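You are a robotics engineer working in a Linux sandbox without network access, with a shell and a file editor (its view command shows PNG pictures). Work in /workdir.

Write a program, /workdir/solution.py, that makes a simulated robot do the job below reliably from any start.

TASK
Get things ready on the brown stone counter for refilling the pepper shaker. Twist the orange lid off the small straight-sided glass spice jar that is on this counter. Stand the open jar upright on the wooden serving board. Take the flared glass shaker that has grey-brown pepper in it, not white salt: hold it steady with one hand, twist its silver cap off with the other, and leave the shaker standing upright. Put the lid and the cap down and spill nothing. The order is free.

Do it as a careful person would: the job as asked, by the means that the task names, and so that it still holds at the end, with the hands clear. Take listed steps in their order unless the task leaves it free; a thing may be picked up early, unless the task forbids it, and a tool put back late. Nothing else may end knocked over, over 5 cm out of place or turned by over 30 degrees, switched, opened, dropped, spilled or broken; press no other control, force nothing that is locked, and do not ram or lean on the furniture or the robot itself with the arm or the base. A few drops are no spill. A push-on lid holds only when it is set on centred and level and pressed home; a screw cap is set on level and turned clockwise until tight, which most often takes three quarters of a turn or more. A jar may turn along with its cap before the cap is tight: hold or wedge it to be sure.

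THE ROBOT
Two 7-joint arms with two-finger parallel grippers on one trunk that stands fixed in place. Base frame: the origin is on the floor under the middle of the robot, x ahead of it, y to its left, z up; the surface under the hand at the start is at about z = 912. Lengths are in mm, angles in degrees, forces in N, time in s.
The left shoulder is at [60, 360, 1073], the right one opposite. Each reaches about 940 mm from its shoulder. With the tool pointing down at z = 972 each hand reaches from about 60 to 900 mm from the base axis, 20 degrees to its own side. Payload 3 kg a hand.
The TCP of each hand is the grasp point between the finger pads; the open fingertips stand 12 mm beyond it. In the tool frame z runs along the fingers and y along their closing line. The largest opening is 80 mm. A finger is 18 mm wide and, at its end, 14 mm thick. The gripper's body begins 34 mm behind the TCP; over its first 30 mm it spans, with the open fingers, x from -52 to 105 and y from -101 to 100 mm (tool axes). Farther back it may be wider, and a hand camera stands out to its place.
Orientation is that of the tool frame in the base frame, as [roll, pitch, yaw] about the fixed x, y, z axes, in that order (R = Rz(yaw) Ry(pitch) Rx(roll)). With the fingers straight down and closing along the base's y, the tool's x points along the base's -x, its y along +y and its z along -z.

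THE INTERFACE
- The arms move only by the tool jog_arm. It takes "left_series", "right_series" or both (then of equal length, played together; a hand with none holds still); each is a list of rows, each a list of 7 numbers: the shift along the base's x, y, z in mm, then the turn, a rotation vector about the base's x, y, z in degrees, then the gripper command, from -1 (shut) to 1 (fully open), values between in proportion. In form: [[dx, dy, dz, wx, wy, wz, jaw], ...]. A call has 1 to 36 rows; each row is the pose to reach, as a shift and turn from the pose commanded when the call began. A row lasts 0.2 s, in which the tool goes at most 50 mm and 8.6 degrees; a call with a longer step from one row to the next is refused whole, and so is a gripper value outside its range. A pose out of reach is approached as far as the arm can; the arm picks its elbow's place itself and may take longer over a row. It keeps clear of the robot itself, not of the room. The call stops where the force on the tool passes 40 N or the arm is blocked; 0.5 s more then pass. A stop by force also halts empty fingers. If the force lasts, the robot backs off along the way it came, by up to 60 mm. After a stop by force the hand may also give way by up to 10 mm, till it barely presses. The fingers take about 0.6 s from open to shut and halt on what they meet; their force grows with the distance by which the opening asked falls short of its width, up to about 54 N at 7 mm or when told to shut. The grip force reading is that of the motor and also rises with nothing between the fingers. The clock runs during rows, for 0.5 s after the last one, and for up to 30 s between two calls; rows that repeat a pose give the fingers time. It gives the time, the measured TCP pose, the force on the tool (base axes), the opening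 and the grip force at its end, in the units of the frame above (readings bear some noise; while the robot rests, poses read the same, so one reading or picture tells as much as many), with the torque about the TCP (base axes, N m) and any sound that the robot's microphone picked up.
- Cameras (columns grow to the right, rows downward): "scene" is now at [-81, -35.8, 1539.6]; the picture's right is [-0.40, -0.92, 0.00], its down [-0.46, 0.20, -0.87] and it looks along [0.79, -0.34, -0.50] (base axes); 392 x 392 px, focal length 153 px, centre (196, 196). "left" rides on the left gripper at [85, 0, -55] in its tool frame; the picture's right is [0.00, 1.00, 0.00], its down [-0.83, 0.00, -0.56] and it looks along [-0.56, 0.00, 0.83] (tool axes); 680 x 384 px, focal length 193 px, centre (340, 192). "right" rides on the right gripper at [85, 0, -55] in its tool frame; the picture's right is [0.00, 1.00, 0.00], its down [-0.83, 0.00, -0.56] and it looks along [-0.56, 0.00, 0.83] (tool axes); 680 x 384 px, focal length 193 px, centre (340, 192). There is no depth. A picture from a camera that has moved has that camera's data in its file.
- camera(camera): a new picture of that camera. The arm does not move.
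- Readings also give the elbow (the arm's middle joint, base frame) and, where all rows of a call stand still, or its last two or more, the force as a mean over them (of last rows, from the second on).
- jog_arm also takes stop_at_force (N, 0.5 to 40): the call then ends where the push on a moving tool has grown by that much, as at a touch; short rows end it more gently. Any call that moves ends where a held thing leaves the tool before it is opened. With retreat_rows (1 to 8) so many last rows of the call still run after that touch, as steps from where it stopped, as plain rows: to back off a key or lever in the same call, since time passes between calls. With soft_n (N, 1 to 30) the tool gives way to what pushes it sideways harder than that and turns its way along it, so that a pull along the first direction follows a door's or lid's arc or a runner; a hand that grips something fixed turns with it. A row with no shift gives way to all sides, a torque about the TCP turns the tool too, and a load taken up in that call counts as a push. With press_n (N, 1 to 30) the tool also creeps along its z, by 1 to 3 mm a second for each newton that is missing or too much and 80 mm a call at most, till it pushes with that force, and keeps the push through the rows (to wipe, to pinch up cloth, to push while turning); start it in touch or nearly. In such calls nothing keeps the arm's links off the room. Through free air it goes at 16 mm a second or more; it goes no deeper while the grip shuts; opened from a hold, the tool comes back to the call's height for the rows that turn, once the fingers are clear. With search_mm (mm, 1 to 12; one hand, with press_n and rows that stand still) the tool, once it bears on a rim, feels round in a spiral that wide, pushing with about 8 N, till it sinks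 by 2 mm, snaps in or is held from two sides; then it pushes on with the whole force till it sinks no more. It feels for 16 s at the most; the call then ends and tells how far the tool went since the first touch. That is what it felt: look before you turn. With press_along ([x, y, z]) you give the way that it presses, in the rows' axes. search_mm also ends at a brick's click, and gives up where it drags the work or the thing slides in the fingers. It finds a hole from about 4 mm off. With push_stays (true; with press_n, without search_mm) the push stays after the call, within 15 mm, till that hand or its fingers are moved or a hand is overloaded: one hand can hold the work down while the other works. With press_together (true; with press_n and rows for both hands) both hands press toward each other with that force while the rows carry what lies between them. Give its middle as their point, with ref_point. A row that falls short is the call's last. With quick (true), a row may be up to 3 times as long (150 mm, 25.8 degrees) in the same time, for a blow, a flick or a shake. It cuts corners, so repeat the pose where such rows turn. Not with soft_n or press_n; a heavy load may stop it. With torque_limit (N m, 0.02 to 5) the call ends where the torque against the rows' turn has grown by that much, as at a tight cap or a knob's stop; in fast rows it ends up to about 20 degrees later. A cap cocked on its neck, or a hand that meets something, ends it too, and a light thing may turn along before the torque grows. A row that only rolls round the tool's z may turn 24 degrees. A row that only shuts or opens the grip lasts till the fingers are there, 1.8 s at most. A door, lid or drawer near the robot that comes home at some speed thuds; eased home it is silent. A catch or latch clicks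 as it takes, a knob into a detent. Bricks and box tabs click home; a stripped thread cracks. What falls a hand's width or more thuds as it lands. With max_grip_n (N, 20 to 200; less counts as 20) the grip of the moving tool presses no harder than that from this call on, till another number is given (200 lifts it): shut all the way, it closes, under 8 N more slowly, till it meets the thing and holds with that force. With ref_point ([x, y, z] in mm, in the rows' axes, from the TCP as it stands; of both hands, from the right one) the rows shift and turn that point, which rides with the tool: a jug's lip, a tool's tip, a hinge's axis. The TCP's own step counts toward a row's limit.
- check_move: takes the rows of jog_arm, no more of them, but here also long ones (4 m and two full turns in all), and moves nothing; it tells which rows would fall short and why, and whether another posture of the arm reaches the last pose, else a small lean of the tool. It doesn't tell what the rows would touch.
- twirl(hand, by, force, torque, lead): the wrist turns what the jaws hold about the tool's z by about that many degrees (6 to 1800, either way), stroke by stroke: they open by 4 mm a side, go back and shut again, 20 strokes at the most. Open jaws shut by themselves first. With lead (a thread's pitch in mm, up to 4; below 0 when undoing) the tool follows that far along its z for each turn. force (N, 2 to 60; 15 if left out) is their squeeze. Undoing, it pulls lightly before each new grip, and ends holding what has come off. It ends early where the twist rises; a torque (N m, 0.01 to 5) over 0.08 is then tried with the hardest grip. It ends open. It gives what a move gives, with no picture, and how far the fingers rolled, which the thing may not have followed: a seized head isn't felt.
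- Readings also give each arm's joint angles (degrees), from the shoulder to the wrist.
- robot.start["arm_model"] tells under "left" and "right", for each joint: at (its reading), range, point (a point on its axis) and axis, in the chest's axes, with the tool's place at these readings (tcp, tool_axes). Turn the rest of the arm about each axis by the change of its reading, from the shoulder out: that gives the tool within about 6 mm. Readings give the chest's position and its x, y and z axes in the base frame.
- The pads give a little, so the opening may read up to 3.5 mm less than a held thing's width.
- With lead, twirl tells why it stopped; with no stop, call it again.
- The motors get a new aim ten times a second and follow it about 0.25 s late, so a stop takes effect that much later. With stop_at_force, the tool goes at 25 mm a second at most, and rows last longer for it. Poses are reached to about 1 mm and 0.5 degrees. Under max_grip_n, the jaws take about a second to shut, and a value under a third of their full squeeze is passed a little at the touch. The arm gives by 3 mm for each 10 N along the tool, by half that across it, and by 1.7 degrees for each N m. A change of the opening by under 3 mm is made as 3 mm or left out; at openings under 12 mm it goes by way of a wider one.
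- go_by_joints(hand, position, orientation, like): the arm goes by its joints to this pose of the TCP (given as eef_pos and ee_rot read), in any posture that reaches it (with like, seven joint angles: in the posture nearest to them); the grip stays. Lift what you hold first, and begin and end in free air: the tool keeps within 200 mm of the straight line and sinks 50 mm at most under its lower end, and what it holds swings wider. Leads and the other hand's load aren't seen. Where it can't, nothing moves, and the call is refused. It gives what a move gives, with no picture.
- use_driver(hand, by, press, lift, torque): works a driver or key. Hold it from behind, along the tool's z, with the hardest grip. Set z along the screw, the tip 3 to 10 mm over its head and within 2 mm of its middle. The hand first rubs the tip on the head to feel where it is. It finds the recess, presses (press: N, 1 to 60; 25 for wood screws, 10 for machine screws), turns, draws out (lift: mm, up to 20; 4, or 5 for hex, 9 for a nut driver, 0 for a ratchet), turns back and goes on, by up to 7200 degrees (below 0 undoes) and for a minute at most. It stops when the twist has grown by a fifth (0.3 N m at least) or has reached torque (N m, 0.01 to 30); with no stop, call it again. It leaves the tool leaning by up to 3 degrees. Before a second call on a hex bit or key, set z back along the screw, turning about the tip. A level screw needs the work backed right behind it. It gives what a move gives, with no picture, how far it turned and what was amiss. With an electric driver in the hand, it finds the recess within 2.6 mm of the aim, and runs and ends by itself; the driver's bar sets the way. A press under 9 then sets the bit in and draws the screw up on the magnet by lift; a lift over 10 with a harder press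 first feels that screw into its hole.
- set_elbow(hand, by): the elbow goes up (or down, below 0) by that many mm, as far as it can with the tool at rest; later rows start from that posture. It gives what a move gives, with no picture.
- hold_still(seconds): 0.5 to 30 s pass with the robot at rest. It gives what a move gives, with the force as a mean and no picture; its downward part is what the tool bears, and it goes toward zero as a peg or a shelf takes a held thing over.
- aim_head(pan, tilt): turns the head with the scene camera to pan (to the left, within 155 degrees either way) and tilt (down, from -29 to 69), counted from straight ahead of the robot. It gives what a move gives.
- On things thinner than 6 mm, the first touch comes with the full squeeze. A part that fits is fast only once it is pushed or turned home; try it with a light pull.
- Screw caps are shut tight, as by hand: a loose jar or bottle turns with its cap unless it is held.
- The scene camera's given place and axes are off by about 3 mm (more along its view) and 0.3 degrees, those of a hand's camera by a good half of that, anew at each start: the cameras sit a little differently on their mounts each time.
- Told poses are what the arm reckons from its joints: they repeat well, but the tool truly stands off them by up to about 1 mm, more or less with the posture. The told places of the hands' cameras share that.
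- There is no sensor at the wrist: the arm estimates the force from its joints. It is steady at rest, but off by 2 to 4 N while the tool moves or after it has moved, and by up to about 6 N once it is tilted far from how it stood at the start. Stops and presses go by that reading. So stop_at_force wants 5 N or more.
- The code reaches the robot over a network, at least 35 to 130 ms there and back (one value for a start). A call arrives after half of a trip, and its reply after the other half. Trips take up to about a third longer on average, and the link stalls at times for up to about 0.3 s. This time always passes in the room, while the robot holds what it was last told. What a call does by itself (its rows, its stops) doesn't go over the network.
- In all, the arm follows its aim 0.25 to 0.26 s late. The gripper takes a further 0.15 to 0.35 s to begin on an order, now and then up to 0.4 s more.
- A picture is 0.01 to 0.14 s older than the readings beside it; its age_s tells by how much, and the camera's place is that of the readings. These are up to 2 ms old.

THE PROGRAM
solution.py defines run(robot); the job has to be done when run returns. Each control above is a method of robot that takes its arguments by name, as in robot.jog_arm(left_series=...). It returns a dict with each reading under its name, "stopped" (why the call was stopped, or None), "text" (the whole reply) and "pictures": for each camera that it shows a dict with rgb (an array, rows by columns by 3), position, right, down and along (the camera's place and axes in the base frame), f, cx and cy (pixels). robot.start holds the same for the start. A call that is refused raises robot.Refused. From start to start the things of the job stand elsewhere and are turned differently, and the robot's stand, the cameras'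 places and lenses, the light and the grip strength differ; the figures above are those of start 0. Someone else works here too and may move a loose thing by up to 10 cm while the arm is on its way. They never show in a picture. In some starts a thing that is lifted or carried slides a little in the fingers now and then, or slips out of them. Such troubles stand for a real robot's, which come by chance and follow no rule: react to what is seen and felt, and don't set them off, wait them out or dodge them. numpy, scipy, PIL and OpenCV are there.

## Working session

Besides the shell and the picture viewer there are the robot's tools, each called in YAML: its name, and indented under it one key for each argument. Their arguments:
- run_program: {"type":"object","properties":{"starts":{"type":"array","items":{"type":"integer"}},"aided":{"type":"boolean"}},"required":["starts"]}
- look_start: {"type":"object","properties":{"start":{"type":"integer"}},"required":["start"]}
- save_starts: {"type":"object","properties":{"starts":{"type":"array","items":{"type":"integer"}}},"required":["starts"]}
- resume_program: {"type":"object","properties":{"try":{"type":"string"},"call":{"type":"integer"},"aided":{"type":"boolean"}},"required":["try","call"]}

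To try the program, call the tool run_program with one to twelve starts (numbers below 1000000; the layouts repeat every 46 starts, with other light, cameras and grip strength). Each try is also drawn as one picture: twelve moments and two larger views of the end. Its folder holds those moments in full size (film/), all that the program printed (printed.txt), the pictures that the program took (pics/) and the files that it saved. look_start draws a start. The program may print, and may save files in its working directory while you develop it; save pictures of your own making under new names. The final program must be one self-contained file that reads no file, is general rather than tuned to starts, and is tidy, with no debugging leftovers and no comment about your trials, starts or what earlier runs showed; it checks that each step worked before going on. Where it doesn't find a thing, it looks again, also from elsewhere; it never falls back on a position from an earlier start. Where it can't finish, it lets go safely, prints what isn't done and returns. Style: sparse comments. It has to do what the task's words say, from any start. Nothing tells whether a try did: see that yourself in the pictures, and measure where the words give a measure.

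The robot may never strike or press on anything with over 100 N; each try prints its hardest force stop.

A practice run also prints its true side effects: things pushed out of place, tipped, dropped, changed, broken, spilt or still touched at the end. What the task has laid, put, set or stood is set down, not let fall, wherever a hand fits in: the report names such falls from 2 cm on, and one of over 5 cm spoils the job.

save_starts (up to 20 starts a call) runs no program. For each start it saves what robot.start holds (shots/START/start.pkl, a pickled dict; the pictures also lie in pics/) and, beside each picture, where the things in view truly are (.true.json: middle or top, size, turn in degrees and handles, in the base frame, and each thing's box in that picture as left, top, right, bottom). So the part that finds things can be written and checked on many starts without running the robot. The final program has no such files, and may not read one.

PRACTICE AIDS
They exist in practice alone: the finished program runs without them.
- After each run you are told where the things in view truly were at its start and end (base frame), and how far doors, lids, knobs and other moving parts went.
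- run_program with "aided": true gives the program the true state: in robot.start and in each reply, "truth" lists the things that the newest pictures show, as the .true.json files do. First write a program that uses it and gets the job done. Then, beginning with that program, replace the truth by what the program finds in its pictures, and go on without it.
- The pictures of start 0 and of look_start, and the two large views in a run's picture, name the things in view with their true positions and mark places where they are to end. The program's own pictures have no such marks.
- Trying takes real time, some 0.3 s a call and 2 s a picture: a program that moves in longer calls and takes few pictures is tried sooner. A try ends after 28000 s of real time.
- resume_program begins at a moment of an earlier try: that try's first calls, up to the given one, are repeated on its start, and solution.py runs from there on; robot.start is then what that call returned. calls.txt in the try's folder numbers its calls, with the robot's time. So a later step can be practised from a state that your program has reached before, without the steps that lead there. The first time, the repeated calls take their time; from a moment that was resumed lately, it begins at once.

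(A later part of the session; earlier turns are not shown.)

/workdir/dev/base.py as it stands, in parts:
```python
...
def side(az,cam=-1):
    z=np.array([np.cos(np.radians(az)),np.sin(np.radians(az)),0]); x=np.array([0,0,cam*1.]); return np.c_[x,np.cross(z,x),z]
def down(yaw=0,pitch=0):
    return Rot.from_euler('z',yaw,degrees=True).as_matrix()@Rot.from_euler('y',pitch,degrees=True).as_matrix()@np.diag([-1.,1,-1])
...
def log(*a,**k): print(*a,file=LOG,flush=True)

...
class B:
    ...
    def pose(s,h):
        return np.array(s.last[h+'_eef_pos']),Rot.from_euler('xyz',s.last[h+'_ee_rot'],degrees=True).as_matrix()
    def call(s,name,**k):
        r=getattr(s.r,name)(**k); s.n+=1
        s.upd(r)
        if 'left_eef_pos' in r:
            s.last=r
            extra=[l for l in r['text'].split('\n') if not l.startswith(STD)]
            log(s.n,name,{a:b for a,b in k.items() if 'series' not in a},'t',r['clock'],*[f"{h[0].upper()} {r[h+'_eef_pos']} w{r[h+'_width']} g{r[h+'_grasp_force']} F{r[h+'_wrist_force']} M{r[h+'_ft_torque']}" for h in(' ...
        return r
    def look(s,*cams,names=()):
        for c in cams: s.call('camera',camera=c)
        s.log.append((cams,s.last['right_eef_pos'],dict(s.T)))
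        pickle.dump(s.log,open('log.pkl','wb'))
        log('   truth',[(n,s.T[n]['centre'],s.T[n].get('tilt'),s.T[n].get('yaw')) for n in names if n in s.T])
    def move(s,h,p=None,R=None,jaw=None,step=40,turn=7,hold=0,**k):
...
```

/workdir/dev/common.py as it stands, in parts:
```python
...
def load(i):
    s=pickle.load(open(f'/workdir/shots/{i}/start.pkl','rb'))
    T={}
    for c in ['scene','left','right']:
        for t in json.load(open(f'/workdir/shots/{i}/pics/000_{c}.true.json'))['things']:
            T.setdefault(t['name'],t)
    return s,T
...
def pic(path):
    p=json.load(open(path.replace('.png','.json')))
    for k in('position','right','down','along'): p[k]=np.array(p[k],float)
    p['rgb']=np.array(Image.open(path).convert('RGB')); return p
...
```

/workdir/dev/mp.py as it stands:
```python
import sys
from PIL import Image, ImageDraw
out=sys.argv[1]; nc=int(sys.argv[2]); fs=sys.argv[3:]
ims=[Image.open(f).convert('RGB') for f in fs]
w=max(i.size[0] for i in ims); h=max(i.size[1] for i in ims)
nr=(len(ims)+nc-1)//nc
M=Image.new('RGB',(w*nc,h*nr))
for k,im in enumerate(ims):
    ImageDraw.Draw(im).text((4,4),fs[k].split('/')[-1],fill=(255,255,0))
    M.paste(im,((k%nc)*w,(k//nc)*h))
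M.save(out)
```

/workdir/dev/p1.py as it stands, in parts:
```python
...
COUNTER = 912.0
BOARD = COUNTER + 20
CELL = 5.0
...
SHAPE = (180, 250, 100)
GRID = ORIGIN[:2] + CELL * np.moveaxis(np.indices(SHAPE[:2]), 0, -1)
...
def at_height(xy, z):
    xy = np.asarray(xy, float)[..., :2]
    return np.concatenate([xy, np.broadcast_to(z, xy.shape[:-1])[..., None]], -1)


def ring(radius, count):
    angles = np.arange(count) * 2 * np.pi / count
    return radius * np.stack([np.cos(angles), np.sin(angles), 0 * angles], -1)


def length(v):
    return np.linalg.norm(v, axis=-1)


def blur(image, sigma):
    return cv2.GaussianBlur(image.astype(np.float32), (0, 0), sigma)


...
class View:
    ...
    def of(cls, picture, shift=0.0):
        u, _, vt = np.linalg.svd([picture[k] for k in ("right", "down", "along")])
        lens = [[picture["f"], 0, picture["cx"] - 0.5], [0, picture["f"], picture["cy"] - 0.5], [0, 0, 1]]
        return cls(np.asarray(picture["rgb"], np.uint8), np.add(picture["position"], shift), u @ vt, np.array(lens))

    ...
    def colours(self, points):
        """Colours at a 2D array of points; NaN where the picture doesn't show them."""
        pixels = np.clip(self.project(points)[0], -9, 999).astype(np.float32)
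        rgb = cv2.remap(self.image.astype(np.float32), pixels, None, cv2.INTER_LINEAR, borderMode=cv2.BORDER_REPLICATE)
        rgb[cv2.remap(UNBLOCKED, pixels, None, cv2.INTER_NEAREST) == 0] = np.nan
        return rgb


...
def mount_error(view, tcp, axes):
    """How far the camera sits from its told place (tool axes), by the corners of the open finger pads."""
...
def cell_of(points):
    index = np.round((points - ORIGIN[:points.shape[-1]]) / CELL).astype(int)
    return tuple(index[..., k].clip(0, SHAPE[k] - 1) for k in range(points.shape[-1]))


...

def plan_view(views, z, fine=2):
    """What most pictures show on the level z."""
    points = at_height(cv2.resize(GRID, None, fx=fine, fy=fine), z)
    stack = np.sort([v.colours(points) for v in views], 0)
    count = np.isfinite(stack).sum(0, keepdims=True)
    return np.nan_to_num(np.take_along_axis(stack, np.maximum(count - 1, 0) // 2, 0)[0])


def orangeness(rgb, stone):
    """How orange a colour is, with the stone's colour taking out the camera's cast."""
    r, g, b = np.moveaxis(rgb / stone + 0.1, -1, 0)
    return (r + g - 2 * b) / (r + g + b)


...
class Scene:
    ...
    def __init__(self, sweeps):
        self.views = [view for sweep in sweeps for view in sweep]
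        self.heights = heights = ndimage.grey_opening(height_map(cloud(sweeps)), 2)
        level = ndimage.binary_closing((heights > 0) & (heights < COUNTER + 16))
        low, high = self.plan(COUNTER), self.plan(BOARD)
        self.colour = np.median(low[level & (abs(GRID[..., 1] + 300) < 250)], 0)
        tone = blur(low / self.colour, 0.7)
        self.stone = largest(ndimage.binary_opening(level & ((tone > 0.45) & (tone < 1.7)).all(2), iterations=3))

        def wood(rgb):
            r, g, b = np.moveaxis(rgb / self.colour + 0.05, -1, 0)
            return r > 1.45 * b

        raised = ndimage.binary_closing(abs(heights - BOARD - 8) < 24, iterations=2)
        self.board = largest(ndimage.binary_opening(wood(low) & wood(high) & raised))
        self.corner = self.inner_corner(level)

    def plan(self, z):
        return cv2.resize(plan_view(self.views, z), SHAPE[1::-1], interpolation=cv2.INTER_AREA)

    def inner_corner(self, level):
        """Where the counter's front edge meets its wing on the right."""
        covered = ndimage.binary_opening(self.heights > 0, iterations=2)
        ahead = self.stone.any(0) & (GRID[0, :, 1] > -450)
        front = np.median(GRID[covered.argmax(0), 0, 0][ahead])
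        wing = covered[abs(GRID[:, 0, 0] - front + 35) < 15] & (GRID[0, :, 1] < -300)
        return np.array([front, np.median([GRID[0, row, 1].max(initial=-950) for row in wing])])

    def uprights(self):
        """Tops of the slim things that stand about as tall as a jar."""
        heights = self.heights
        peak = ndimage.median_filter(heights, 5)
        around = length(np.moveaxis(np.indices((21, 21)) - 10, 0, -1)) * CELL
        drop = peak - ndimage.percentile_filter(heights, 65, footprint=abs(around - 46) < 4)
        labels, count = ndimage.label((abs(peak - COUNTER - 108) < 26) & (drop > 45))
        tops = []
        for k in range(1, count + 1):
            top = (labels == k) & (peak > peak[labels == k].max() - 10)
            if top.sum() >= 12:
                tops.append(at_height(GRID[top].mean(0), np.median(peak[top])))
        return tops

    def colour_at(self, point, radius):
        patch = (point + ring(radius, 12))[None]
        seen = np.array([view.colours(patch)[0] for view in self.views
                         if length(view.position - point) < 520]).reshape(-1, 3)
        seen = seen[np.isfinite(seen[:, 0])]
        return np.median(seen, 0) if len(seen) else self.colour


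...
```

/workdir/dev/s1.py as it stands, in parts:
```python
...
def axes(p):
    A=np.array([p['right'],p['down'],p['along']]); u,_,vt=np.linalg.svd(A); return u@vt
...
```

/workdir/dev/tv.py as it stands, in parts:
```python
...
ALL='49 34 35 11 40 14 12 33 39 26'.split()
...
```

View /workdir/dev/m1.png

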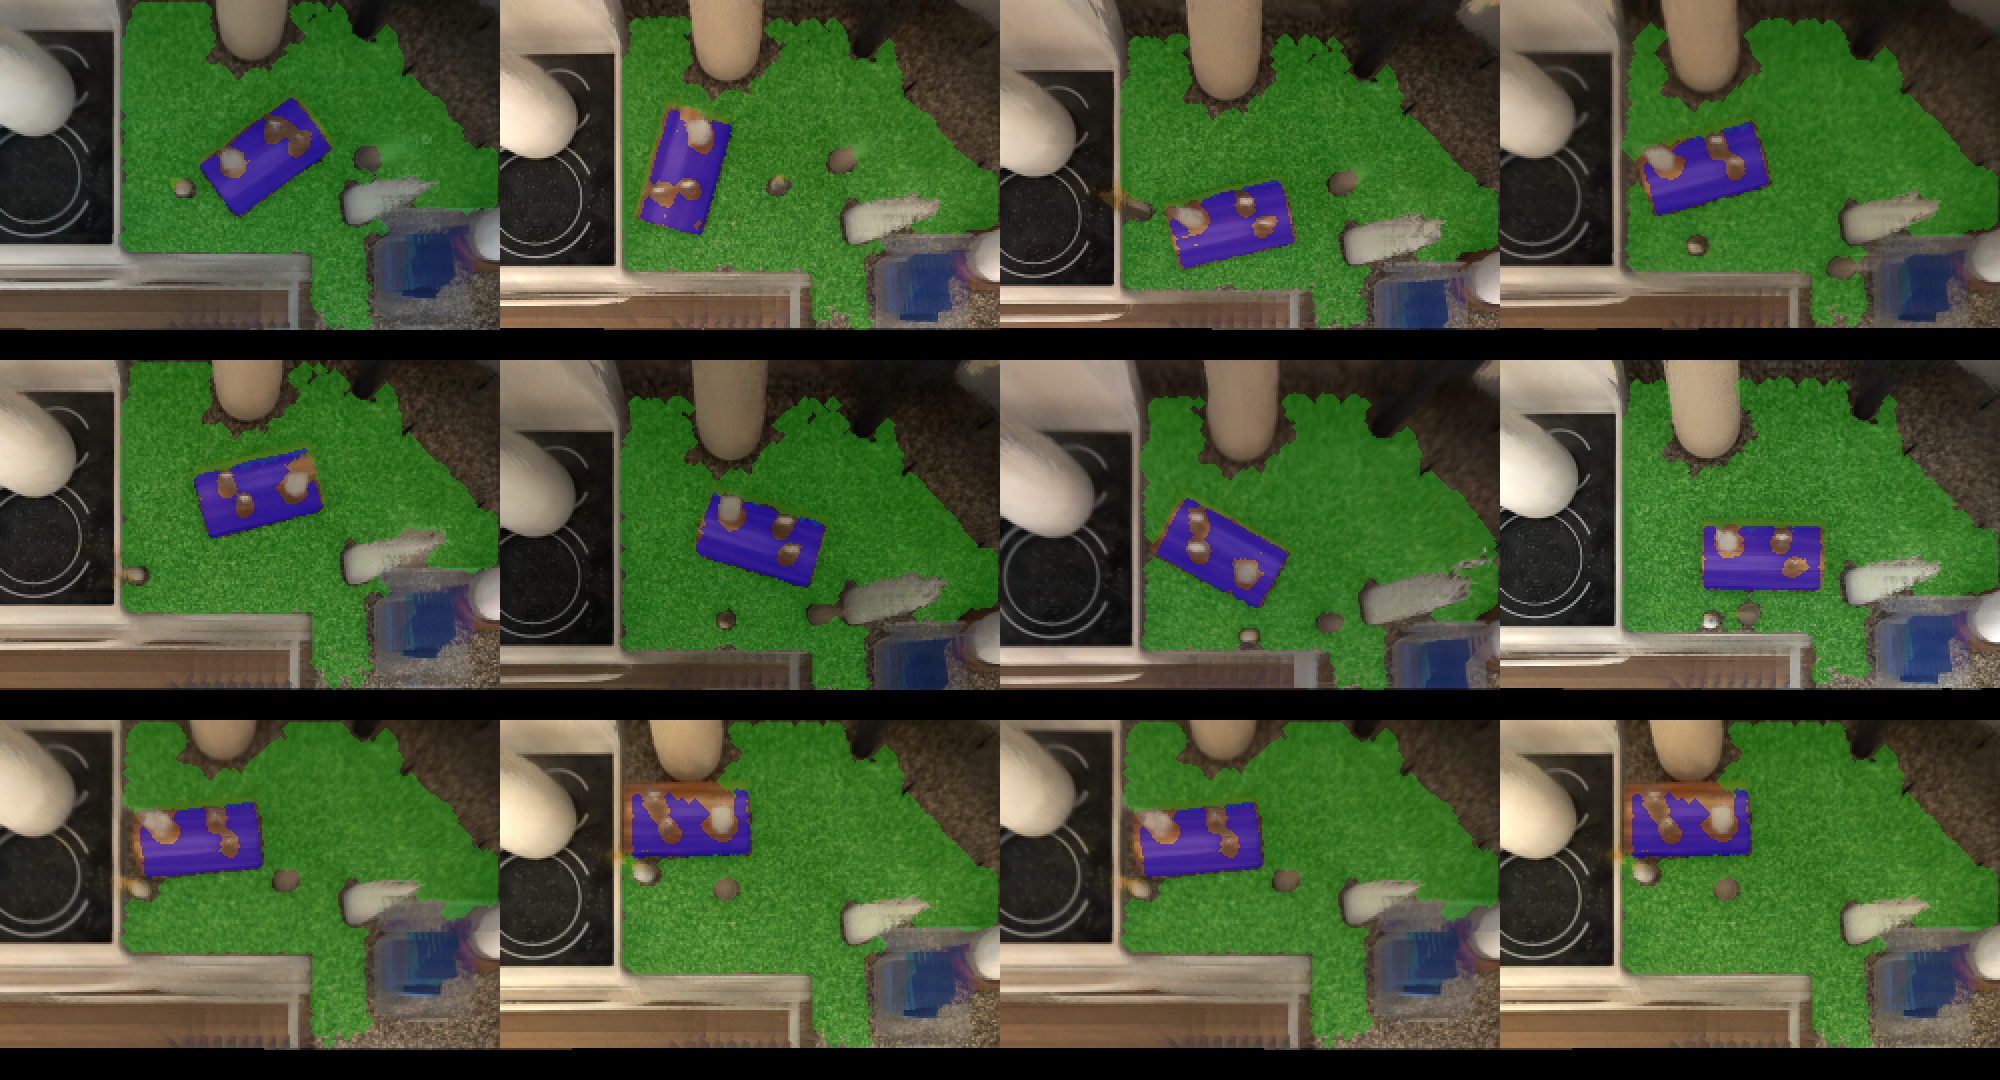

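```bash
cd /workdir/dev; python3 - <<'E'
s=open('p1.py').read()
a=s.index('def plan_view'); b=s.index('def orangeness')
s=s[:a]+'''def consensus(views, points):
    """The median of what the pictures show at these points."""
    stack = np.sort([view.colours(points) for view in views], 0)
    count = np.isfinite(stack).sum(0, keepdims=True)
    return np.nan_to_num(np.take_along_axis(stack, np.maximum(count - 1, 0) // 2, 0)[0])


def square(half, step):
    count = round(half / step)
    return step * np.moveaxis(np.indices((2 * count + 1,) * 2) - count, 0, -1)


def best_match(feature, models, step):
    """Offset from the middle and correlation of the best of the models."""
    scores = np.max([cv2.matchTemplate(feature, m.astype(np.float32), cv2.TM_CCOEFF_NORMED) for m in models], 0)
    best = np.array(np.unravel_index(scores.argmax(), scores.shape))
    return at_height(step * (best - len(scores) // 2), 0.0), float(scores.max())


'''+s[b:]
s=s.replace('''        return cv2.resize(plan_view(self.views, z), SHAPE[1::-1], interpolation=cv2.INTER_AREA)''','''        fine = consensus(self.views, at_height(cv2.resize(GRID, None, fx=2, fy=2), z))
        return cv2.resize(fine, SHAPE[1::-1], interpolation=cv2.INTER_AREA)''')
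s=s.replace("self.corner = self.inner_corner(level)","self.corner = self.inner_corner()").replace("def inner_corner(self, level)","def inner_corner(self)")
s=s.replace("around = length(np.moveaxis(np.indices((21, 21)) - 10, 0, -1)) * CELL","around = length(square(50, CELL))")
a=s.index('    def colour_at'); 
s=s[:a]+'''    def identify(self, top):
        """What the upright thing is ("jar", "shaker" or None), the middle of its top and how round that is."""
        near = sorted(self.views, key=lambda view: length(view.position - top))[:16]
        top = at_height(top, (BOARD if top[2] > BOARD + 95 else COUNTER) + 102.5)
        rgb = consensus(near, top + at_height(square(38, 1), 0.0))
        offset, roundness = best_match(blur(np.log(rgb.mean(2) + 10), 1), [blur(length(square(28, 1)) < 20, 1.5)], 1)
        top = top + offset
        lid, body = (np.median(consensus(near, (top - [0, 0, down] + ring(8, 12))[None])[0], 0) for down in (0, 78))
        kind = None
        if orangeness(lid, self.colour) > 0.3:
            kind = "jar"
        elif roundness > 0.6 and 0.8 < (body / self.colour).mean() < 2.1:
            kind = "shaker"
        return kind, top, roundness, body / self.colour


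def locate(view, vessel, guess, stone, reach=14):
    """The middle of a lid's or cap's top on the level of the guess, and how well it matches."""
    step, half = 0.4, 28 if vessel == "jar" else 12.4
    rgb = view.colours(guess + at_height(square(half + reach, step), 0.0))
    if np.isnan(rgb).mean() > 0.6:
        return guess, 0.0
    rgb = np.where(np.isnan(rgb), np.nanmedian(rgb, (0, 1)), rgb)
    spots = square(half, step)
    if vessel == "jar":
        feature = blur(orangeness(rgb, stone), 1).clip(0, 0.6)
        sight = view.position - guess
        shares = [depth / (sight[2] + depth) for depth in range(0, 19, 3)]
        models = [np.max([(19.5 * (1 - s) - length(spots - s * sight[:2]) + 0.5).clip(0, 1) for s in shares], 0)]
    else:
        grey = np.log(rgb.mean(2) + 10)
        feature = blur(grey, 6) - blur(grey, 1.5)
        holes = [[(0, 0), *ring(8.7, 72)[first::12, :2]] for first in range(12)]
        dots = [sum(length(spots - hole) < 1.3 for hole in pattern) for pattern in holes]
        models = [blur(pattern, 2) - blur(pattern, 6) for pattern in dots]
    offset, score = best_match(feature, models, step)
    return guess + offset, score
'''
open('p1.py','w').write(s)
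E
cat > tv3.py <<'E'
from tv import *
np.set_printoptions(precision=1,suppress=True,linewidth=200)
for s in ALL:
    sc=pickle.load(open(f'/tmp/sc{s}.pkl','rb')); T=pickle.load(open(f'../runs/010_start{s}/log.pkl','rb'))[-1][2]; out=[];fa=[]
    for t in sc.uprights():
        k,t,r,b=sc.identify(t)
        n=min(('spice jar','pepper shaker','salt shaker'),key=lambda n:length(t[:2]-T[n]['centre'][:2])); e=t[:2]-T[n]['centre'][:2]
        if length(e)<20: out.append(f'{n[:4]} {k} {e} {r:.2f} {b.mean():.2f}')
        else: fa.append(round(r,2))
    print(s,sorted(out),'false',max(fa))
TT=np.array([[0,1,0],[-.8290,0,-.5592],[-.5592,0,.8290]])
for d in sorted(glob.glob('../runs/007*')):
    L=pickle.load(open(d+'/log.pkl','rb')); P=[pic(f) for f in sorted(glob.glob(d+'/pics/*_right.png'))][1:]
    v=View.of(P[4]); e=mount_error(v,np.array(L[4][1]),v.axes.T@TT); V=[View.of(p,View.of(p).axes.T@TT@e) for p in P]
    st=np.median(consensus(V[:10],at_height(GRID[70:100,100:170],912.)),(0,1)); out=[]
    for v,l in list(zip(V,L))[10:]:
        for k,n,dz in(('jar','lid',9),('shaker','pepper shaker cap',7.4)):
            if n not in l[2]: continue
            c=np.array(l[2][n]['centre'])+[0,0,dz]
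            if length(c[:2]-l[1][:2])<40:
                p,sco=locate(v,k,c+[3,-2,0],st); p2,s2=locate(v,k,c+[-5,60,0],st)
                out.append(f'{k[0]}{l[1][2]-c[2]:.0f}:{(p-c)[:2]} {sco:.2f}/{s2:.2f}')
    print(d[8:],*out)
E
python3 tv3.py
```

```text
49 ['pepp shaker [-2.3 -0.3] 0.75 1.49', 'salt None [-2.  -0.8] 0.78 2.49', 'spic jar [-0.8 -1.2] 0.94 1.58'] false 0.58
34 ['pepp shaker [-1.7  0.6] 0.87 1.61', 'salt None [-2.9 -0.3] 0.86 2.75', 'spic jar [-2.6  0.9] 0.94 1.05'] false 0.5
35 ['pepp shaker [-1.4  0. ] 0.86 1.60', 'salt None [ 0.4 -0.6] 0.80 2.63', 'spic jar [-2.4 -1.9] 0.80 0.91'] false 0.45
11 ['pepp shaker [-0.9  1.3] 0.94 1.50', 'salt None [-1.2  0.3] 0.60 2.66', 'spic jar [-3.8  0.1] 0.92 1.32'] false 0.44
40 ['pepp shaker [-9.2  7. ] 0.61 1.45', 'salt None [-0.6  0.2] 0.77 2.32', 'spic jar [-0.7 -2.1] 0.75 1.07'] false 0.47
14 ['pepp shaker [-0.5  0.1] 0.95 1.50', 'salt None [-0.7 -0.1] 0.74 2.67', 'spic jar [-1.6  0.1] 0.94 1.43'] false 0.41
12 ['pepp shaker [0.1 1. ] 0.95 1.49', 'salt None [-1.2  1.2] 0.96 2.40', 'spic jar [-1.9  2.3] 0.97 1.98'] false 0.45
33 ['pepp shaker [-2.1 -1.2] 0.93 1.41', 'salt None [-2.5 -1.2] 0.90 2.55', 'spic jar [-3.7 -1.5] 0.93 1.11'] false 0.49
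39 ['pepp shaker [-1.5  1.7] 0.95 1.52', 'salt None [1.8 1.8] 0.74 2.70', 'spic jar [-0.6  0.6] 0.87 1.73'] false 0.48
26 ['pepp shaker [-2.7 -0.5] 0.91 1.46', 'salt None [-2.   0.1] 0.65 2.54', 'spic jar [-4.2 -1.8] 0.83 2.28'] false 0.5
007_start1 j215:[-1.4  1.6] 0.94/-0.02 j85:[-0.6  1.2] 0.96/0.02 j30:[1.4 0.8] 0.88/-0.10 j-8:[-1.8  0.8] 0.90/0.32 j-9:[-2.6  0.8] 0.91/0.29 j-8:[-1.4  1.2] 0.94/0.34 j-9:[-1.8  0.8] 0.94/0.28 j-9:[-3.8  1.2] 0.91/0.03 s146:[0.2 0.8] 0.31/0.34 j-9:[-2.6  0.4] 0.92/0.28 j-8:[-2.2  0.4] 0.94/0.27 j-9:[-2.2  0.8] 0.92/0.30 j215:[-1.4  0.4] 0.93/0.01 s216:[-0.2  1.2] 0.82/0.31 s86:[-0.6  0.4] 0.80/0.33 s30:[0.6 0.8] 0.82/0.27 s-7:[0.6 0.8] 0.66/0.00 s-7:[1.4 0.4] 0.71/0.00 s-8:[-0.2  0.8] 0.66/0.00 s-6:[1.8 0.4] 0.71/0.00 s-7:[1.  1.6] 0.68/0.00 s-7:[1.4 1.6] 0.68/0.00 s-8:[-0.2  0.4] 0.65/0.00 s-7:[1.4 0.8] 0.69/0.00 s215:[-0.6  0.4] 0.79/0.34
007_start3 j86:[0.2 0. ] 0.94/0.00 j30:[-0.6 -0.4] 0.92/0.01 j-8:[-0.2 -0.4] 0.95/0.02 j-8:[-0.6  0.4] 0.94/0.03 j-8:[-1.4 -0.4] 0.93/0.01 j-8:[-1.8  0.4] 0.94/0.00 j-8:[-1.  -0.4] 0.94/0.01 j-9:[-2.2 -0.4] 0.93/0.00 j-9:[-3.  0.] 0.93/0.04 j-8:[-2.6  0. ] 0.94/0.01 j-8:[-1.4  0.8] 0.75/0.06
007_start4 j215:[-1.8  0. ] 0.95/0.10 j85:[-0.2 -0.4] 0.96/0.33 j29:[ 1.  -0.4] 0.82/0.10 j-8:[-2.2 -0.8] 0.87/0.04 j-8:[-3.  -0.8] 0.87/0.00 j-9:[-3.8 -0.8] 0.91/0.07 j-8:[-2.2 -0.8] 0.91/0.05 j-8:[-3.8 -0.8] 0.91/0.07 j-8:[-1.8 -0.4] 0.93/0.29 j-9:[-3.8  0. ] 0.90/0.04 j-9:[-2.6 -1.2] 0.88/0.02 j-8:[-1.8 -0.8] 0.75/0.23 j-9:[-3.4 -0.4] 0.70/0.36 s216:[-0.2 -0.4] 0.72/0.32 j-10:[-3.8 -1.2] 0.75/0.51 s94:[13.   5.6] 0.34/0.39 j-34:[ 3. -2.] 0.00/0.00 s69:[12.2 10. ] 0.30/0.33 j-34:[ 3. -2.] 0.00/0.00 s69:[15.8 -1.2] 0.33/0.33 j-35:[ 3. -2.] 0.00/0.00 s69:[11.  -9.2] 0.31/0.33 j-35:[ 3. -2.] 0.00/0.00 s84:[10.6 -2.4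] 0.38/0.31 j-34:[ 3. -2.] 0.00/0.00 s144:[  1.4 -16. ] 0.32/0.38 j-34:[ 3. -2.] 0.00/0.00 j-34:[ 3. -2.] 0.00/0.00 j-34:[ 3. -2.] 0.00/0.00 s144:[8.2 9.6] 0.33/0.35 j-34:[ 3. -2.] 0.00/0.00 s69:[ 11.4 -12.4] 0.34/0.33 j111:[-1.  -0.4] 0.96/0.13 s215:[-10.6  -4.4] 0.31/0.30
007_start5 j215:[-0.6  0. ] 0.94/0.14 j85:[ 0.6 -0.8] 0.96/0.14 j30:[ 0.2 -0.8] 0.96/0.09 j-8:[-1.  -1.2] 0.87/0.03 j-9:[-2.6 -0.8] 0.89/0.04 j-9:[-1.8 -1.2] 0.95/0.06 j-9:[-3.  -0.4] 0.92/0.06 j-8:[-1.4 -0.8] 0.94/0.06 j-9:[-1.4 -0.8] 0.94/0.20 j-9:[-3.  -0.8] 0.92/0.04 j-9:[-2.2 -1.2] 0.88/0.03 j215:[-1.  -1.2] 0.95/0.17 s215:[ 1.  -0.8] 0.81/0.27 s86:[ 1.  -0.8] 0.78/0.37 s31:[ 1.  -0.8] 0.79/0.33 s-7:[ 0.2 -0.8] 0.61/0.00 s-8:[ 0.2 -0.4] 0.61/0.00 s-7:[ 1.4 -0.8] 0.66/0.00 s-7:[ 1.8 -1.2] 0.66/0.00 s-8:[ 1.4 -1.2] 0.68/0.00 s-7:[ 2.2 -0.8] 0.69/0.00 s-8:[ 1.4 -1.6] 0.63/0.00 s-7:[ 1.  -0.8] 0.64/0.00 s215:[ 0.2 -0.4] 0.81/0.30
007_start6 j215:[-1.8 -0.8] 0.94/0.07 j85:[-1.  -0.8] 0.95/0.06 j30:[-2.2 -0.8] 0.91/0.06 j-8:[-1.4 -1.2] 0.90/0.00 j-8:[-4.2 -0.8] 0.89/0.04 j-8:[-3.  -1.6] 0.91/0.02 j-8:[-3.  -0.8] 0.90/0.02 j-8:[-3.4 -0.8] 0.90/0.03 j-8:[-3.8 -0.8] 0.90/0.25 j-8:[-2.6 -0.8] 0.90/0.04 j-8:[-1.8 -1.2] 0.90/0.03 j215:[-2.2 -0.8] 0.94/0.07 s216:[-0.2 -0.8] 0.82/0.31 s86:[-0.2 -0.4] 0.78/0.33 s31:[-0.2 -0.8] 0.77/0.35 s-7:[-0.2 -0.8] 0.73/0.00 s-7:[ 0.6 -1.2] 0.78/0.00 s-7:[-0.2 -0.8] 0.78/0.00 s-7:[ 0.2 -1.2] 0.79/0.00 s-6:[ 1.4 -0.4] 0.79/0.00 s-7:[ 1.8 -0.8] 0.82/0.00 s-7:[ 0.6 -0.8] 0.80/0.00 s-7:[ 0.6 -0.8] 0.77/0.00 s216:[-0.6 -0.8] 0.78/0.29
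007_start7 j215:[3.  1.2] 0.76/0.03 j85:[ 2.2 -0.4] 0.80/0.21 j31:[-0.2 -0.8] 0.79/0.27 j-8:[-2.2 -0.4] 0.88/0.14 j-8:[-3.  -0.4] 0.93/0.19 j-8:[-2.2  0. ] 0.93/0.15 j-9:[-4.2  0. ] 0.91/0.14 j-9:[-4.2 -0.4] 0.91/0.11 j-9:[-2.6  0. ] 0.92/0.29 j-8:[-3.  0.] 0.93/0.13 j-8:[-3.8 -0.4] 0.92/0.18 j216:[-3.  0.] 0.79/0.10 s216:[0.6 0. ] 0.76/0.37
```

```bash
cd /workdir/dev; cat > tv4.py <<'E'
from tv import *
TT=np.array([[0,1,0],[-.8290,0,-.5592],[-.5592,0,.8290]])
def cases():
  for d in sorted(glob.glob('../runs/007*')):
    L=pickle.load(open(d+'/log.pkl','rb')); P=[pic(f) for f in sorted(glob.glob(d+'/pics/*_right.png'))][1:]
    v=View.of(P[4]); e=mount_error(v,np.array(L[4][1]),v.axes.T@TT); V=[View.of(p,View.of(p).axes.T@TT@e) for p in P]
    st=np.median(consensus(V[:10],at_height(GRID[70:100,100:170],912.)),(0,1)); out=[]
    for v,l in list(zip(V,L))[10:]:
        c=np.array(l[2]['lid']['centre'])+[0,0,9]
        if length(c[:2]-l[1][:2])<40: out.append((v,c,st,l[1][2]-c[2]))
    yield out
if __name__=='__main__':
  rows=[]
  for out in cases():
    o=[]
    for v,c,st,h in out[:4]:
        rgb=np.nan_to_num(v.colours(c+at_height(square(44,.4),0.))); f=orangeness(rgb,st)
        for im in(rgb,np.dstack([f*300]*3)):
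            im=np.clip(im,0,255).astype('u1')[::-1,::-1].copy(); 
            for q in ring(19.5/.4,16): im[int(110.5+q[0]),int(110.5+q[1])]=(0,255,255)
            o.append(im)
    rows.append(np.hstack(o))
  Image.fromarray(np.vstack(rows)).save('m1.png')
E
python3 tv4.py
```

```text
(no output)
```

View /workdir/dev/m1.png

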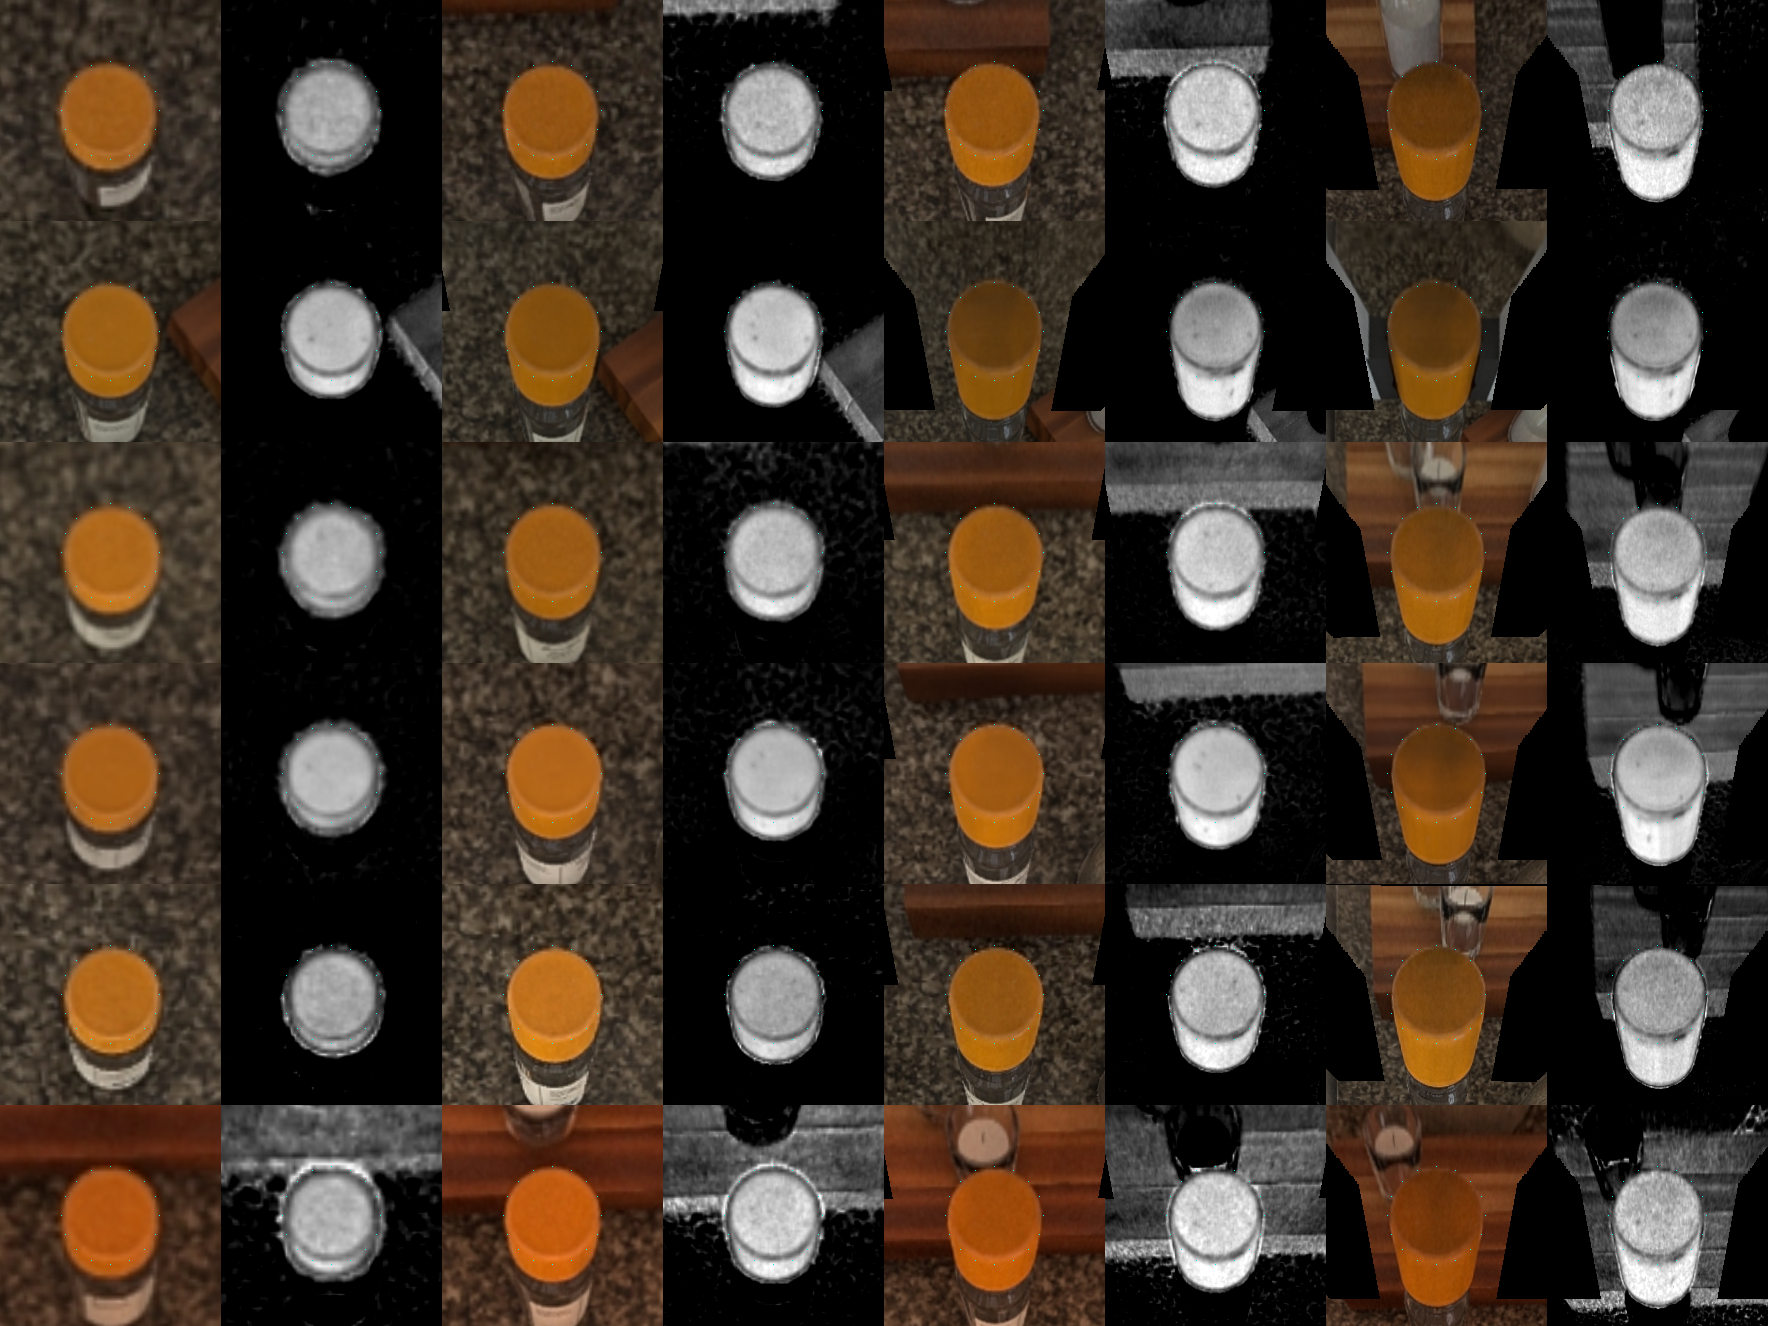

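```bash
cd /workdir/dev; python3 - <<'E'
s=open('p1.py').read()
a=s.index('def locate')
s=s[:a]+'''def locate(view, vessel, guess, stone, reach=14):
    """The middle of a lid's or cap's top on the level of the guess, and how well it matches."""
    step, half = 0.4, 42 if vessel == "jar" else 12.4
    rgb = view.colours(guess + at_height(square(half + reach, step), 0.0))
    hidden = np.isnan(rgb[..., 0])
    if hidden[len(rgb) // 2, len(rgb) // 2]:
        return guess, 0.0
    rgb = rgb[tuple(ndimage.distance_transform_edt(hidden, return_distances=False, return_indices=True))]
    spots = square(half, step)
    if vessel == "jar":
        feature = np.maximum(rgb / stone @ [1, 1, -2], 0)
        sight = view.position - guess
        shares = [depth / (sight[2] + depth) for depth in np.linspace(1, LH, 7)]
        models = [np.max([((LR * (1 - s) - length(spots - s * sight[:2])) / step + 0.5).clip(0, 1) for s in shares], 0)]
    else:
        feature = -np.log(rgb.mean(2) + 10)
        holes = [[(0, 0), *ring(8.7, 72)[first::12, :2]] for first in range(12)]
        models = [sum(length(spots - hole) < 1.3 for hole in pattern) for pattern in holes]
    offset, score = best_match(blur(feature, 1.5) - blur(feature, 6), [blur(m, 2) - blur(m, 6) for m in models], step)
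    return guess + offset, score
'''
s=s.replace('''        near = sorted(self.views, key=lambda view: length(view.position - top))[:16]
''','''        def cost(view):
            sight = top + np.linspace(0.15, 1, 60)[:, None] * (view.position - top)
            return length(view.position - top) + 400 * (tall[cell_of(sight[:, :2])] > sight[:, 2]).any()

        tall = ndimage.maximum_filter(self.heights, 7)
        near = sorted(self.views, key=cost)[:11]
''')
open('p1.py','w').write(s)
E
cat > tv5.py <<'E'
from tv4 import *
import p1
np.set_printoptions(precision=2,suppress=True,linewidth=200)
C=sum(cases(),[])
for p1.LR,p1.LH in((19.5,18),(19,18),(19,19)):
    R=np.array([[h,*(locate(v,'jar',c+[3.1,-2.1,0],st)[0]-c)[:2],locate(v,'jar',c+[3,-2,0],st)[1],locate(v,'jar',c+[3,50,0],st)[1]] for v,c,st,h in C if h>-15 and h!=0])
    for lo,hi in((-15,0),(20,40),(80,100),(200,230)):
        r=R[(R[:,0]>lo)&(R[:,0]<hi)]; print(p1.LR,p1.LH,lo,len(r),r[:,1:3].mean(0),r[:,1:3].std(0),'score min %.2f mean %.2f false max %.2f'%(r[:,3].min(),r[:,3].mean(),r[:,4].max()))
E
python3 tv5.py; sed -i 's/^TT=np/sys.exit()\nTT=np/' tv3.py; python3 tv3.py
```

```text
19.5 18 -15 52 [ 1.13 -0.55] [0.53 0.61] score min 0.47 mean 0.67 false max 0.15
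19.5 18 20 6 [ 0.97 -0.37] [0.3  0.55] score min 0.60 mean 0.73 false max 0.09
19.5 18 80 6 [ 0.57 -0.37] [0.6  0.55] score min 0.55 mean 0.71 false max 0.08
19.5 18 200 9 [-0.32 -0.28] [0.91 1.16] score min 0.38 mean 0.59 false max 0.08
19 18 -15 52 [ 0.78 -0.48] [0.61 0.62] score min 0.49 mean 0.74 false max 0.15
19 18 20 6 [ 0.57 -0.37] [0.3  0.55] score min 0.67 mean 0.80 false max 0.09
19 18 80 6 [ 0.1  -0.37] [0.45 0.55] score min 0.59 mean 0.77 false max 0.08
19 18 200 9 [-0.77 -0.19] [0.46 1.19] score min 0.38 mean 0.62 false max 0.08
19 19 -15 52 [ 1.34 -0.53] [0.59 0.59] score min 0.46 mean 0.71 false max 0.16
19 19 20 6 [ 0.97 -0.37] [0.3  0.55] score min 0.64 mean 0.77 false max 0.09
19 19 80 6 [ 0.5  -0.37] [0.5  0.55] score min 0.58 mean 0.75 false max 0.08
19 19 200 9 [-0.5  -0.19] [0.71 1.19] score min 0.38 mean 0.61 false max 0.08
49 ['pepp shaker [-1.3 -0.3] 0.79 1.51', 'salt None [-1.  -0.8] 0.75 2.45', 'spic jar [-0.8 -0.2] 0.97 1.72'] false 0.53
34 ['pepp shaker [-1.7  1.6] 0.86 1.58', 'salt None [-1.9 -0.3] 0.77 2.77', 'spic jar [-3.6 -0.1] 0.95 0.98'] false 0.49
35 ['pepp shaker [-1.4  0. ] 0.85 1.58', 'salt None [ 0.4 -0.6] 0.83 2.59', 'spic jar [-2.4 -1.9] 0.86 0.94'] false 0.47
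11 ['pepp shaker [-0.9  0.3] 0.93 1.49', 'salt None [-1.2  0.3] 0.60 2.63', 'spic jar [-3.8  0.1] 0.87 1.50'] false 0.44
40 ['pepp shaker [-8.2  4. ] 0.71 1.37', 'salt None [-0.6  0.2] 0.73 2.29', 'spic jar [ 0.3 -3.1] 0.83 1.06'] false 0.48
14 ['pepp shaker [-0.5  0.1] 0.95 1.57', 'salt None [-0.7 -0.1] 0.67 2.65', 'spic jar [4.4 0.1] 0.62 1.58'] false 0.42
12 ['pepp shaker [0.1 1. ] 0.95 1.56', 'salt None [-1.2  1.2] 0.95 2.31', 'spic jar [-1.9  2.3] 0.96 2.00'] false 0.46
33 ['pepp None [ -7.1 -11.2] -0.12 0.00', 'salt None [-2.5 -1.2] 0.84 2.44', 'spic jar [-3.7 -1.5] 0.92 0.85'] false 0.56
39 ['pepp shaker [-0.5  0.7] 0.95 1.55', 'salt None [2.8 1.8] 0.69 2.70', 'spic jar [-0.6 -0.4] 0.90 1.62'] false 0.47
26 ['pepp shaker [-2.7 -0.5] 0.91 1.49', 'salt None [-1.   0.1] 0.57 2.52', 'spic jar [-4.2 -1.8] 0.83 2.05'] false 0.5
```

```bash
cd /workdir/dev; python3 - <<'E'
s=open('p1.py').read()
s=s.replace("np.linspace(1, LH, 7)","np.linspace(1, 17.5, 7)").replace("(LR * (1","(19 * (1")
open('p1.py','w').write(s)
E
ls ../runs/006_start0/film ../runs/006_start0/pics | grep -v json | tr '\n' ' '; python3 -c "
from PIL import Image;import glob
print([Image.open(f).size for f in sorted(glob.glob('../runs/006_start0/film/*'))])"; python3 mp.py m1.png 3 $(ls ../runs/006_start0/film/* | sed -n '3p;5p;7p;9p;13p;14p')
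```

```text
../runs/006_start0/film: 00_0s.png 01_13s.png 02_30s.png 03_43s.png 04_54s.png 05_66s.png 06_82s.png 07_94s.png 08_105s.png 09_119s.png 10_142s.png 11_159s.png  ../runs/006_start0/pics: 000_left.png 000_right.png 000_scene.png 004_right.png 006_right.png 012_left.png 015_right.png 016_left.png 018_right.png 019_left.png 028_right.png 030_right.png 040_right.png 042_right.png 044_right.png 045_left.png 050_right.png 053_right.png 056_right.png 059_right.png 060_left.png 062_right.png 063_left.png 067_right.png 068_left.png 074_right.png 076_right.png 079_right.png 082_right.png 085_right.png 087_right.png 089_right.png 096_left.png 098_right.png 099_left.png 101_right.png 102_left.png 111_right.png 113_right.png 123_right.png 125_right.png 127_right.png 128_left.png 133_right.png 135_right.png 139_right.png 141_right.png 142_left.png 144_right.png 145_left.png 149_right.png 150_left.png 156_right.png 158_right.png 160_right.png 163_right.png 165_right.png [(640, 400), (640, 400), (640, 400), (640, 400), (640, 400), (640, 400), (640, 400), (640, 400), (640, 400), (640, 400), (640, 400), (640, 400)]
```

View /workdir/dev/m1.png

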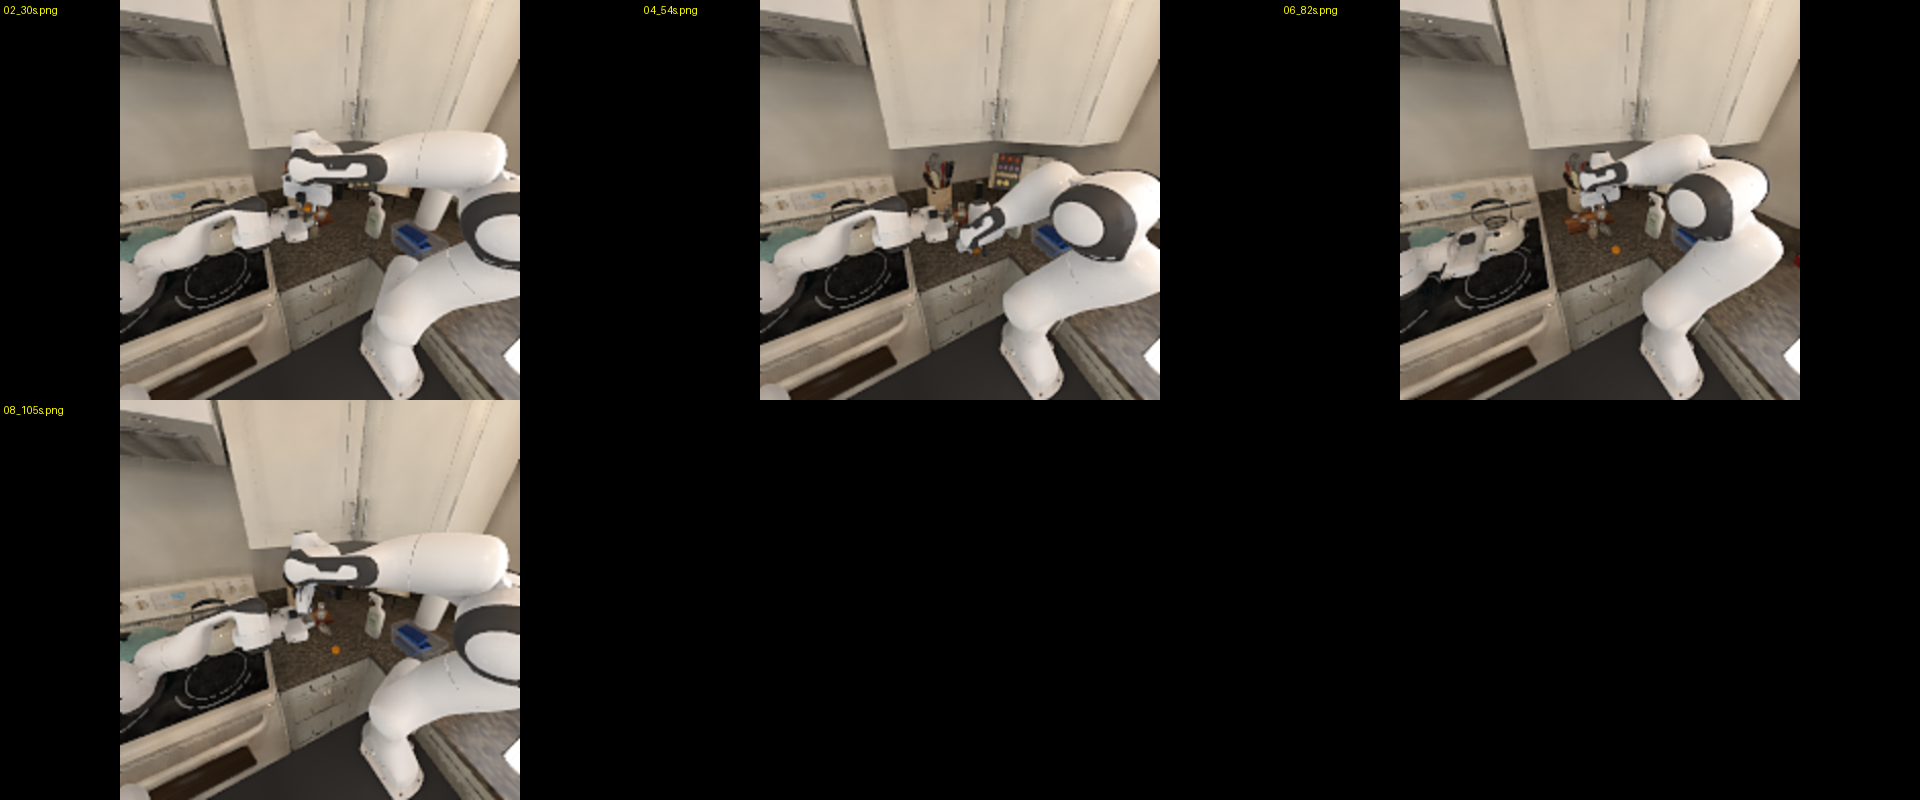

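```bash
cd /workdir; cat dev/base.py - > solution.py <<'E'
VERB=True
def run(robot):
    b=B(robot)
    b.call('go_by_joints',hand='left',position=[400,250,1200],orientation=[0,90,-90],like=[10,-20,10,140,90,70,-150])
    b.cmd['left']=b.pose('left')
    b.move('left',[400,150,1300],side(-90))
    for yaw in(0,90,0,-90,-179):
        b.move('right',[400,-100,1220],down(yaw),hold=2); b.look('left')
    b.move('right',[400,-400,1220],down(-90))
    b.move('right',[400,-400,1220],down(0))
    b.move('left',[400,60,1070],side(-90)); b.move('left',[400,-70,1055],side(-90)); b.look('scene')
    b.move('left',[400,250,1200],side(-90))
    for p,y,t in(([650,-600,1200],20,20),([430,-480,1200],90,0),([430,-300,1060],0,0),([740,-300,1050],0,0),([430,-300,1060],0,0)):
        if p[0]==650: p=[480,-600,1230]
        b.move('right',p,down(y,t))
E
```

```text
(no output)
```

run_program:
  starts: [4]
  aided: true

```text
start 4: the program ran to its end; ended at 48 s after 23 calls; force stops 0; side effects: none; picture: runs/011_start4/film.png
truly, at the start (base frame, mm): spice jar middle [509.0, -175.0, 962.0], turned -77.0 degrees; wooden serving board middle [730.0, -220.0, 922.0], turned -88.0 degrees; pepper shaker middle [445.0, -299.0, 961.0], turned 165.0 degrees; lid middle [509.0, -175.0, 1006.0], turned -77.0 degrees; pepper shaker cap middle [445.0, -299.0, 1007.0], turned 165.0 degrees; stone counter spray trigger middle [581.0, -578.0, 1123.0], turned to -0.0 degrees (shut 0.0, open 24.0); stone counter spray bottle middle [540.0, -583.0, 1034.0], turned -172.0 degrees; kettle whistle cap middle [800.0, 77.0, 1045.0], turned to -0.0 degrees (shut 0.0, open 70.0); tealight middle [698.0, -176.0, 943.0], turned -20.0 degrees; glass tealight holder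 middle [698.0, -176.0, 945.0], turned -90.0 degrees; blue sponge middle [379.0, -697.0, 991.0]; tealight middle [756.0, -145.0, 944.0], turned -90.0 degrees; glass tealight holder middle [756.0, -145.0, 945.0], turned -90.0 degrees; salt shaker cap middle [708.0, -302.0, 1027.0], turned -90.0 degrees; kettle lid middle [800.0, 200.0, 1062.0], turned -90.0 degrees; blue sponge middle [359.0, -708.0, 961.0]
truly, at the end (base frame, mm): spice jar middle [509.0, -175.0, 962.0], turned -77.0 degrees; wooden serving board middle [730.0, -220.0, 922.0], turned -88.0 degrees; pepper shaker middle [445.0, -299.0, 961.0], turned 165.0 degrees; pepper shaker cap middle [445.0, -299.0, 1007.0], turned 165.0 degrees; lid middle [509.0, -175.0, 1006.0], turned -77.0 degrees; salt shaker cap middle [708.0, -302.0, 1027.0], turned -90.0 degrees; salt shaker middle [708.0, -302.0, 981.0], turned -90.0 degrees; stone counter spray bottle middle [540.0, -583.0, 1034.0], turned -172.0 degrees; tealight middle [698.0, -176.0, 943.0], turned -20.0 degrees; glass tealight holder middle [698.0, -176.0, 945.0], turned -90.0 degrees; stone counter spray trigger middle [581.0, -578.0, 1123.0], turned to -0.0 degrees (shut 0.0, open 24.0); tealight middle [756.0, -145.0, 944.0], turned -90.0 degrees; glass tealight holder middle [756.0, -145.0, 945.0], turned -90.0 degrees; blue sponge middle [379.0, -697.0, 991.0]; top counter drawer middle [692.0, -238.0, 747.0], slid to 0.0 (shut 0.0, open 420.0); black serving spoon middle [844.0, -246.0, 1098.0], turned -169.0 degrees
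truly, parts that move: stone counter spray trigger turns from 0 (shut) to 24 (open) degrees: -0 at the start, -0 to -0 on the way, -0 at the end; kettle whistle cap turns from 0 (shut) to 70 (open) degrees: -0 at the start, -0 to -0 on the way, -0 at the end; top counter drawer slides from 0 (shut) to 420 (open) mm: 0 at the start, 0 to 0 on the way, 0 at the end
```

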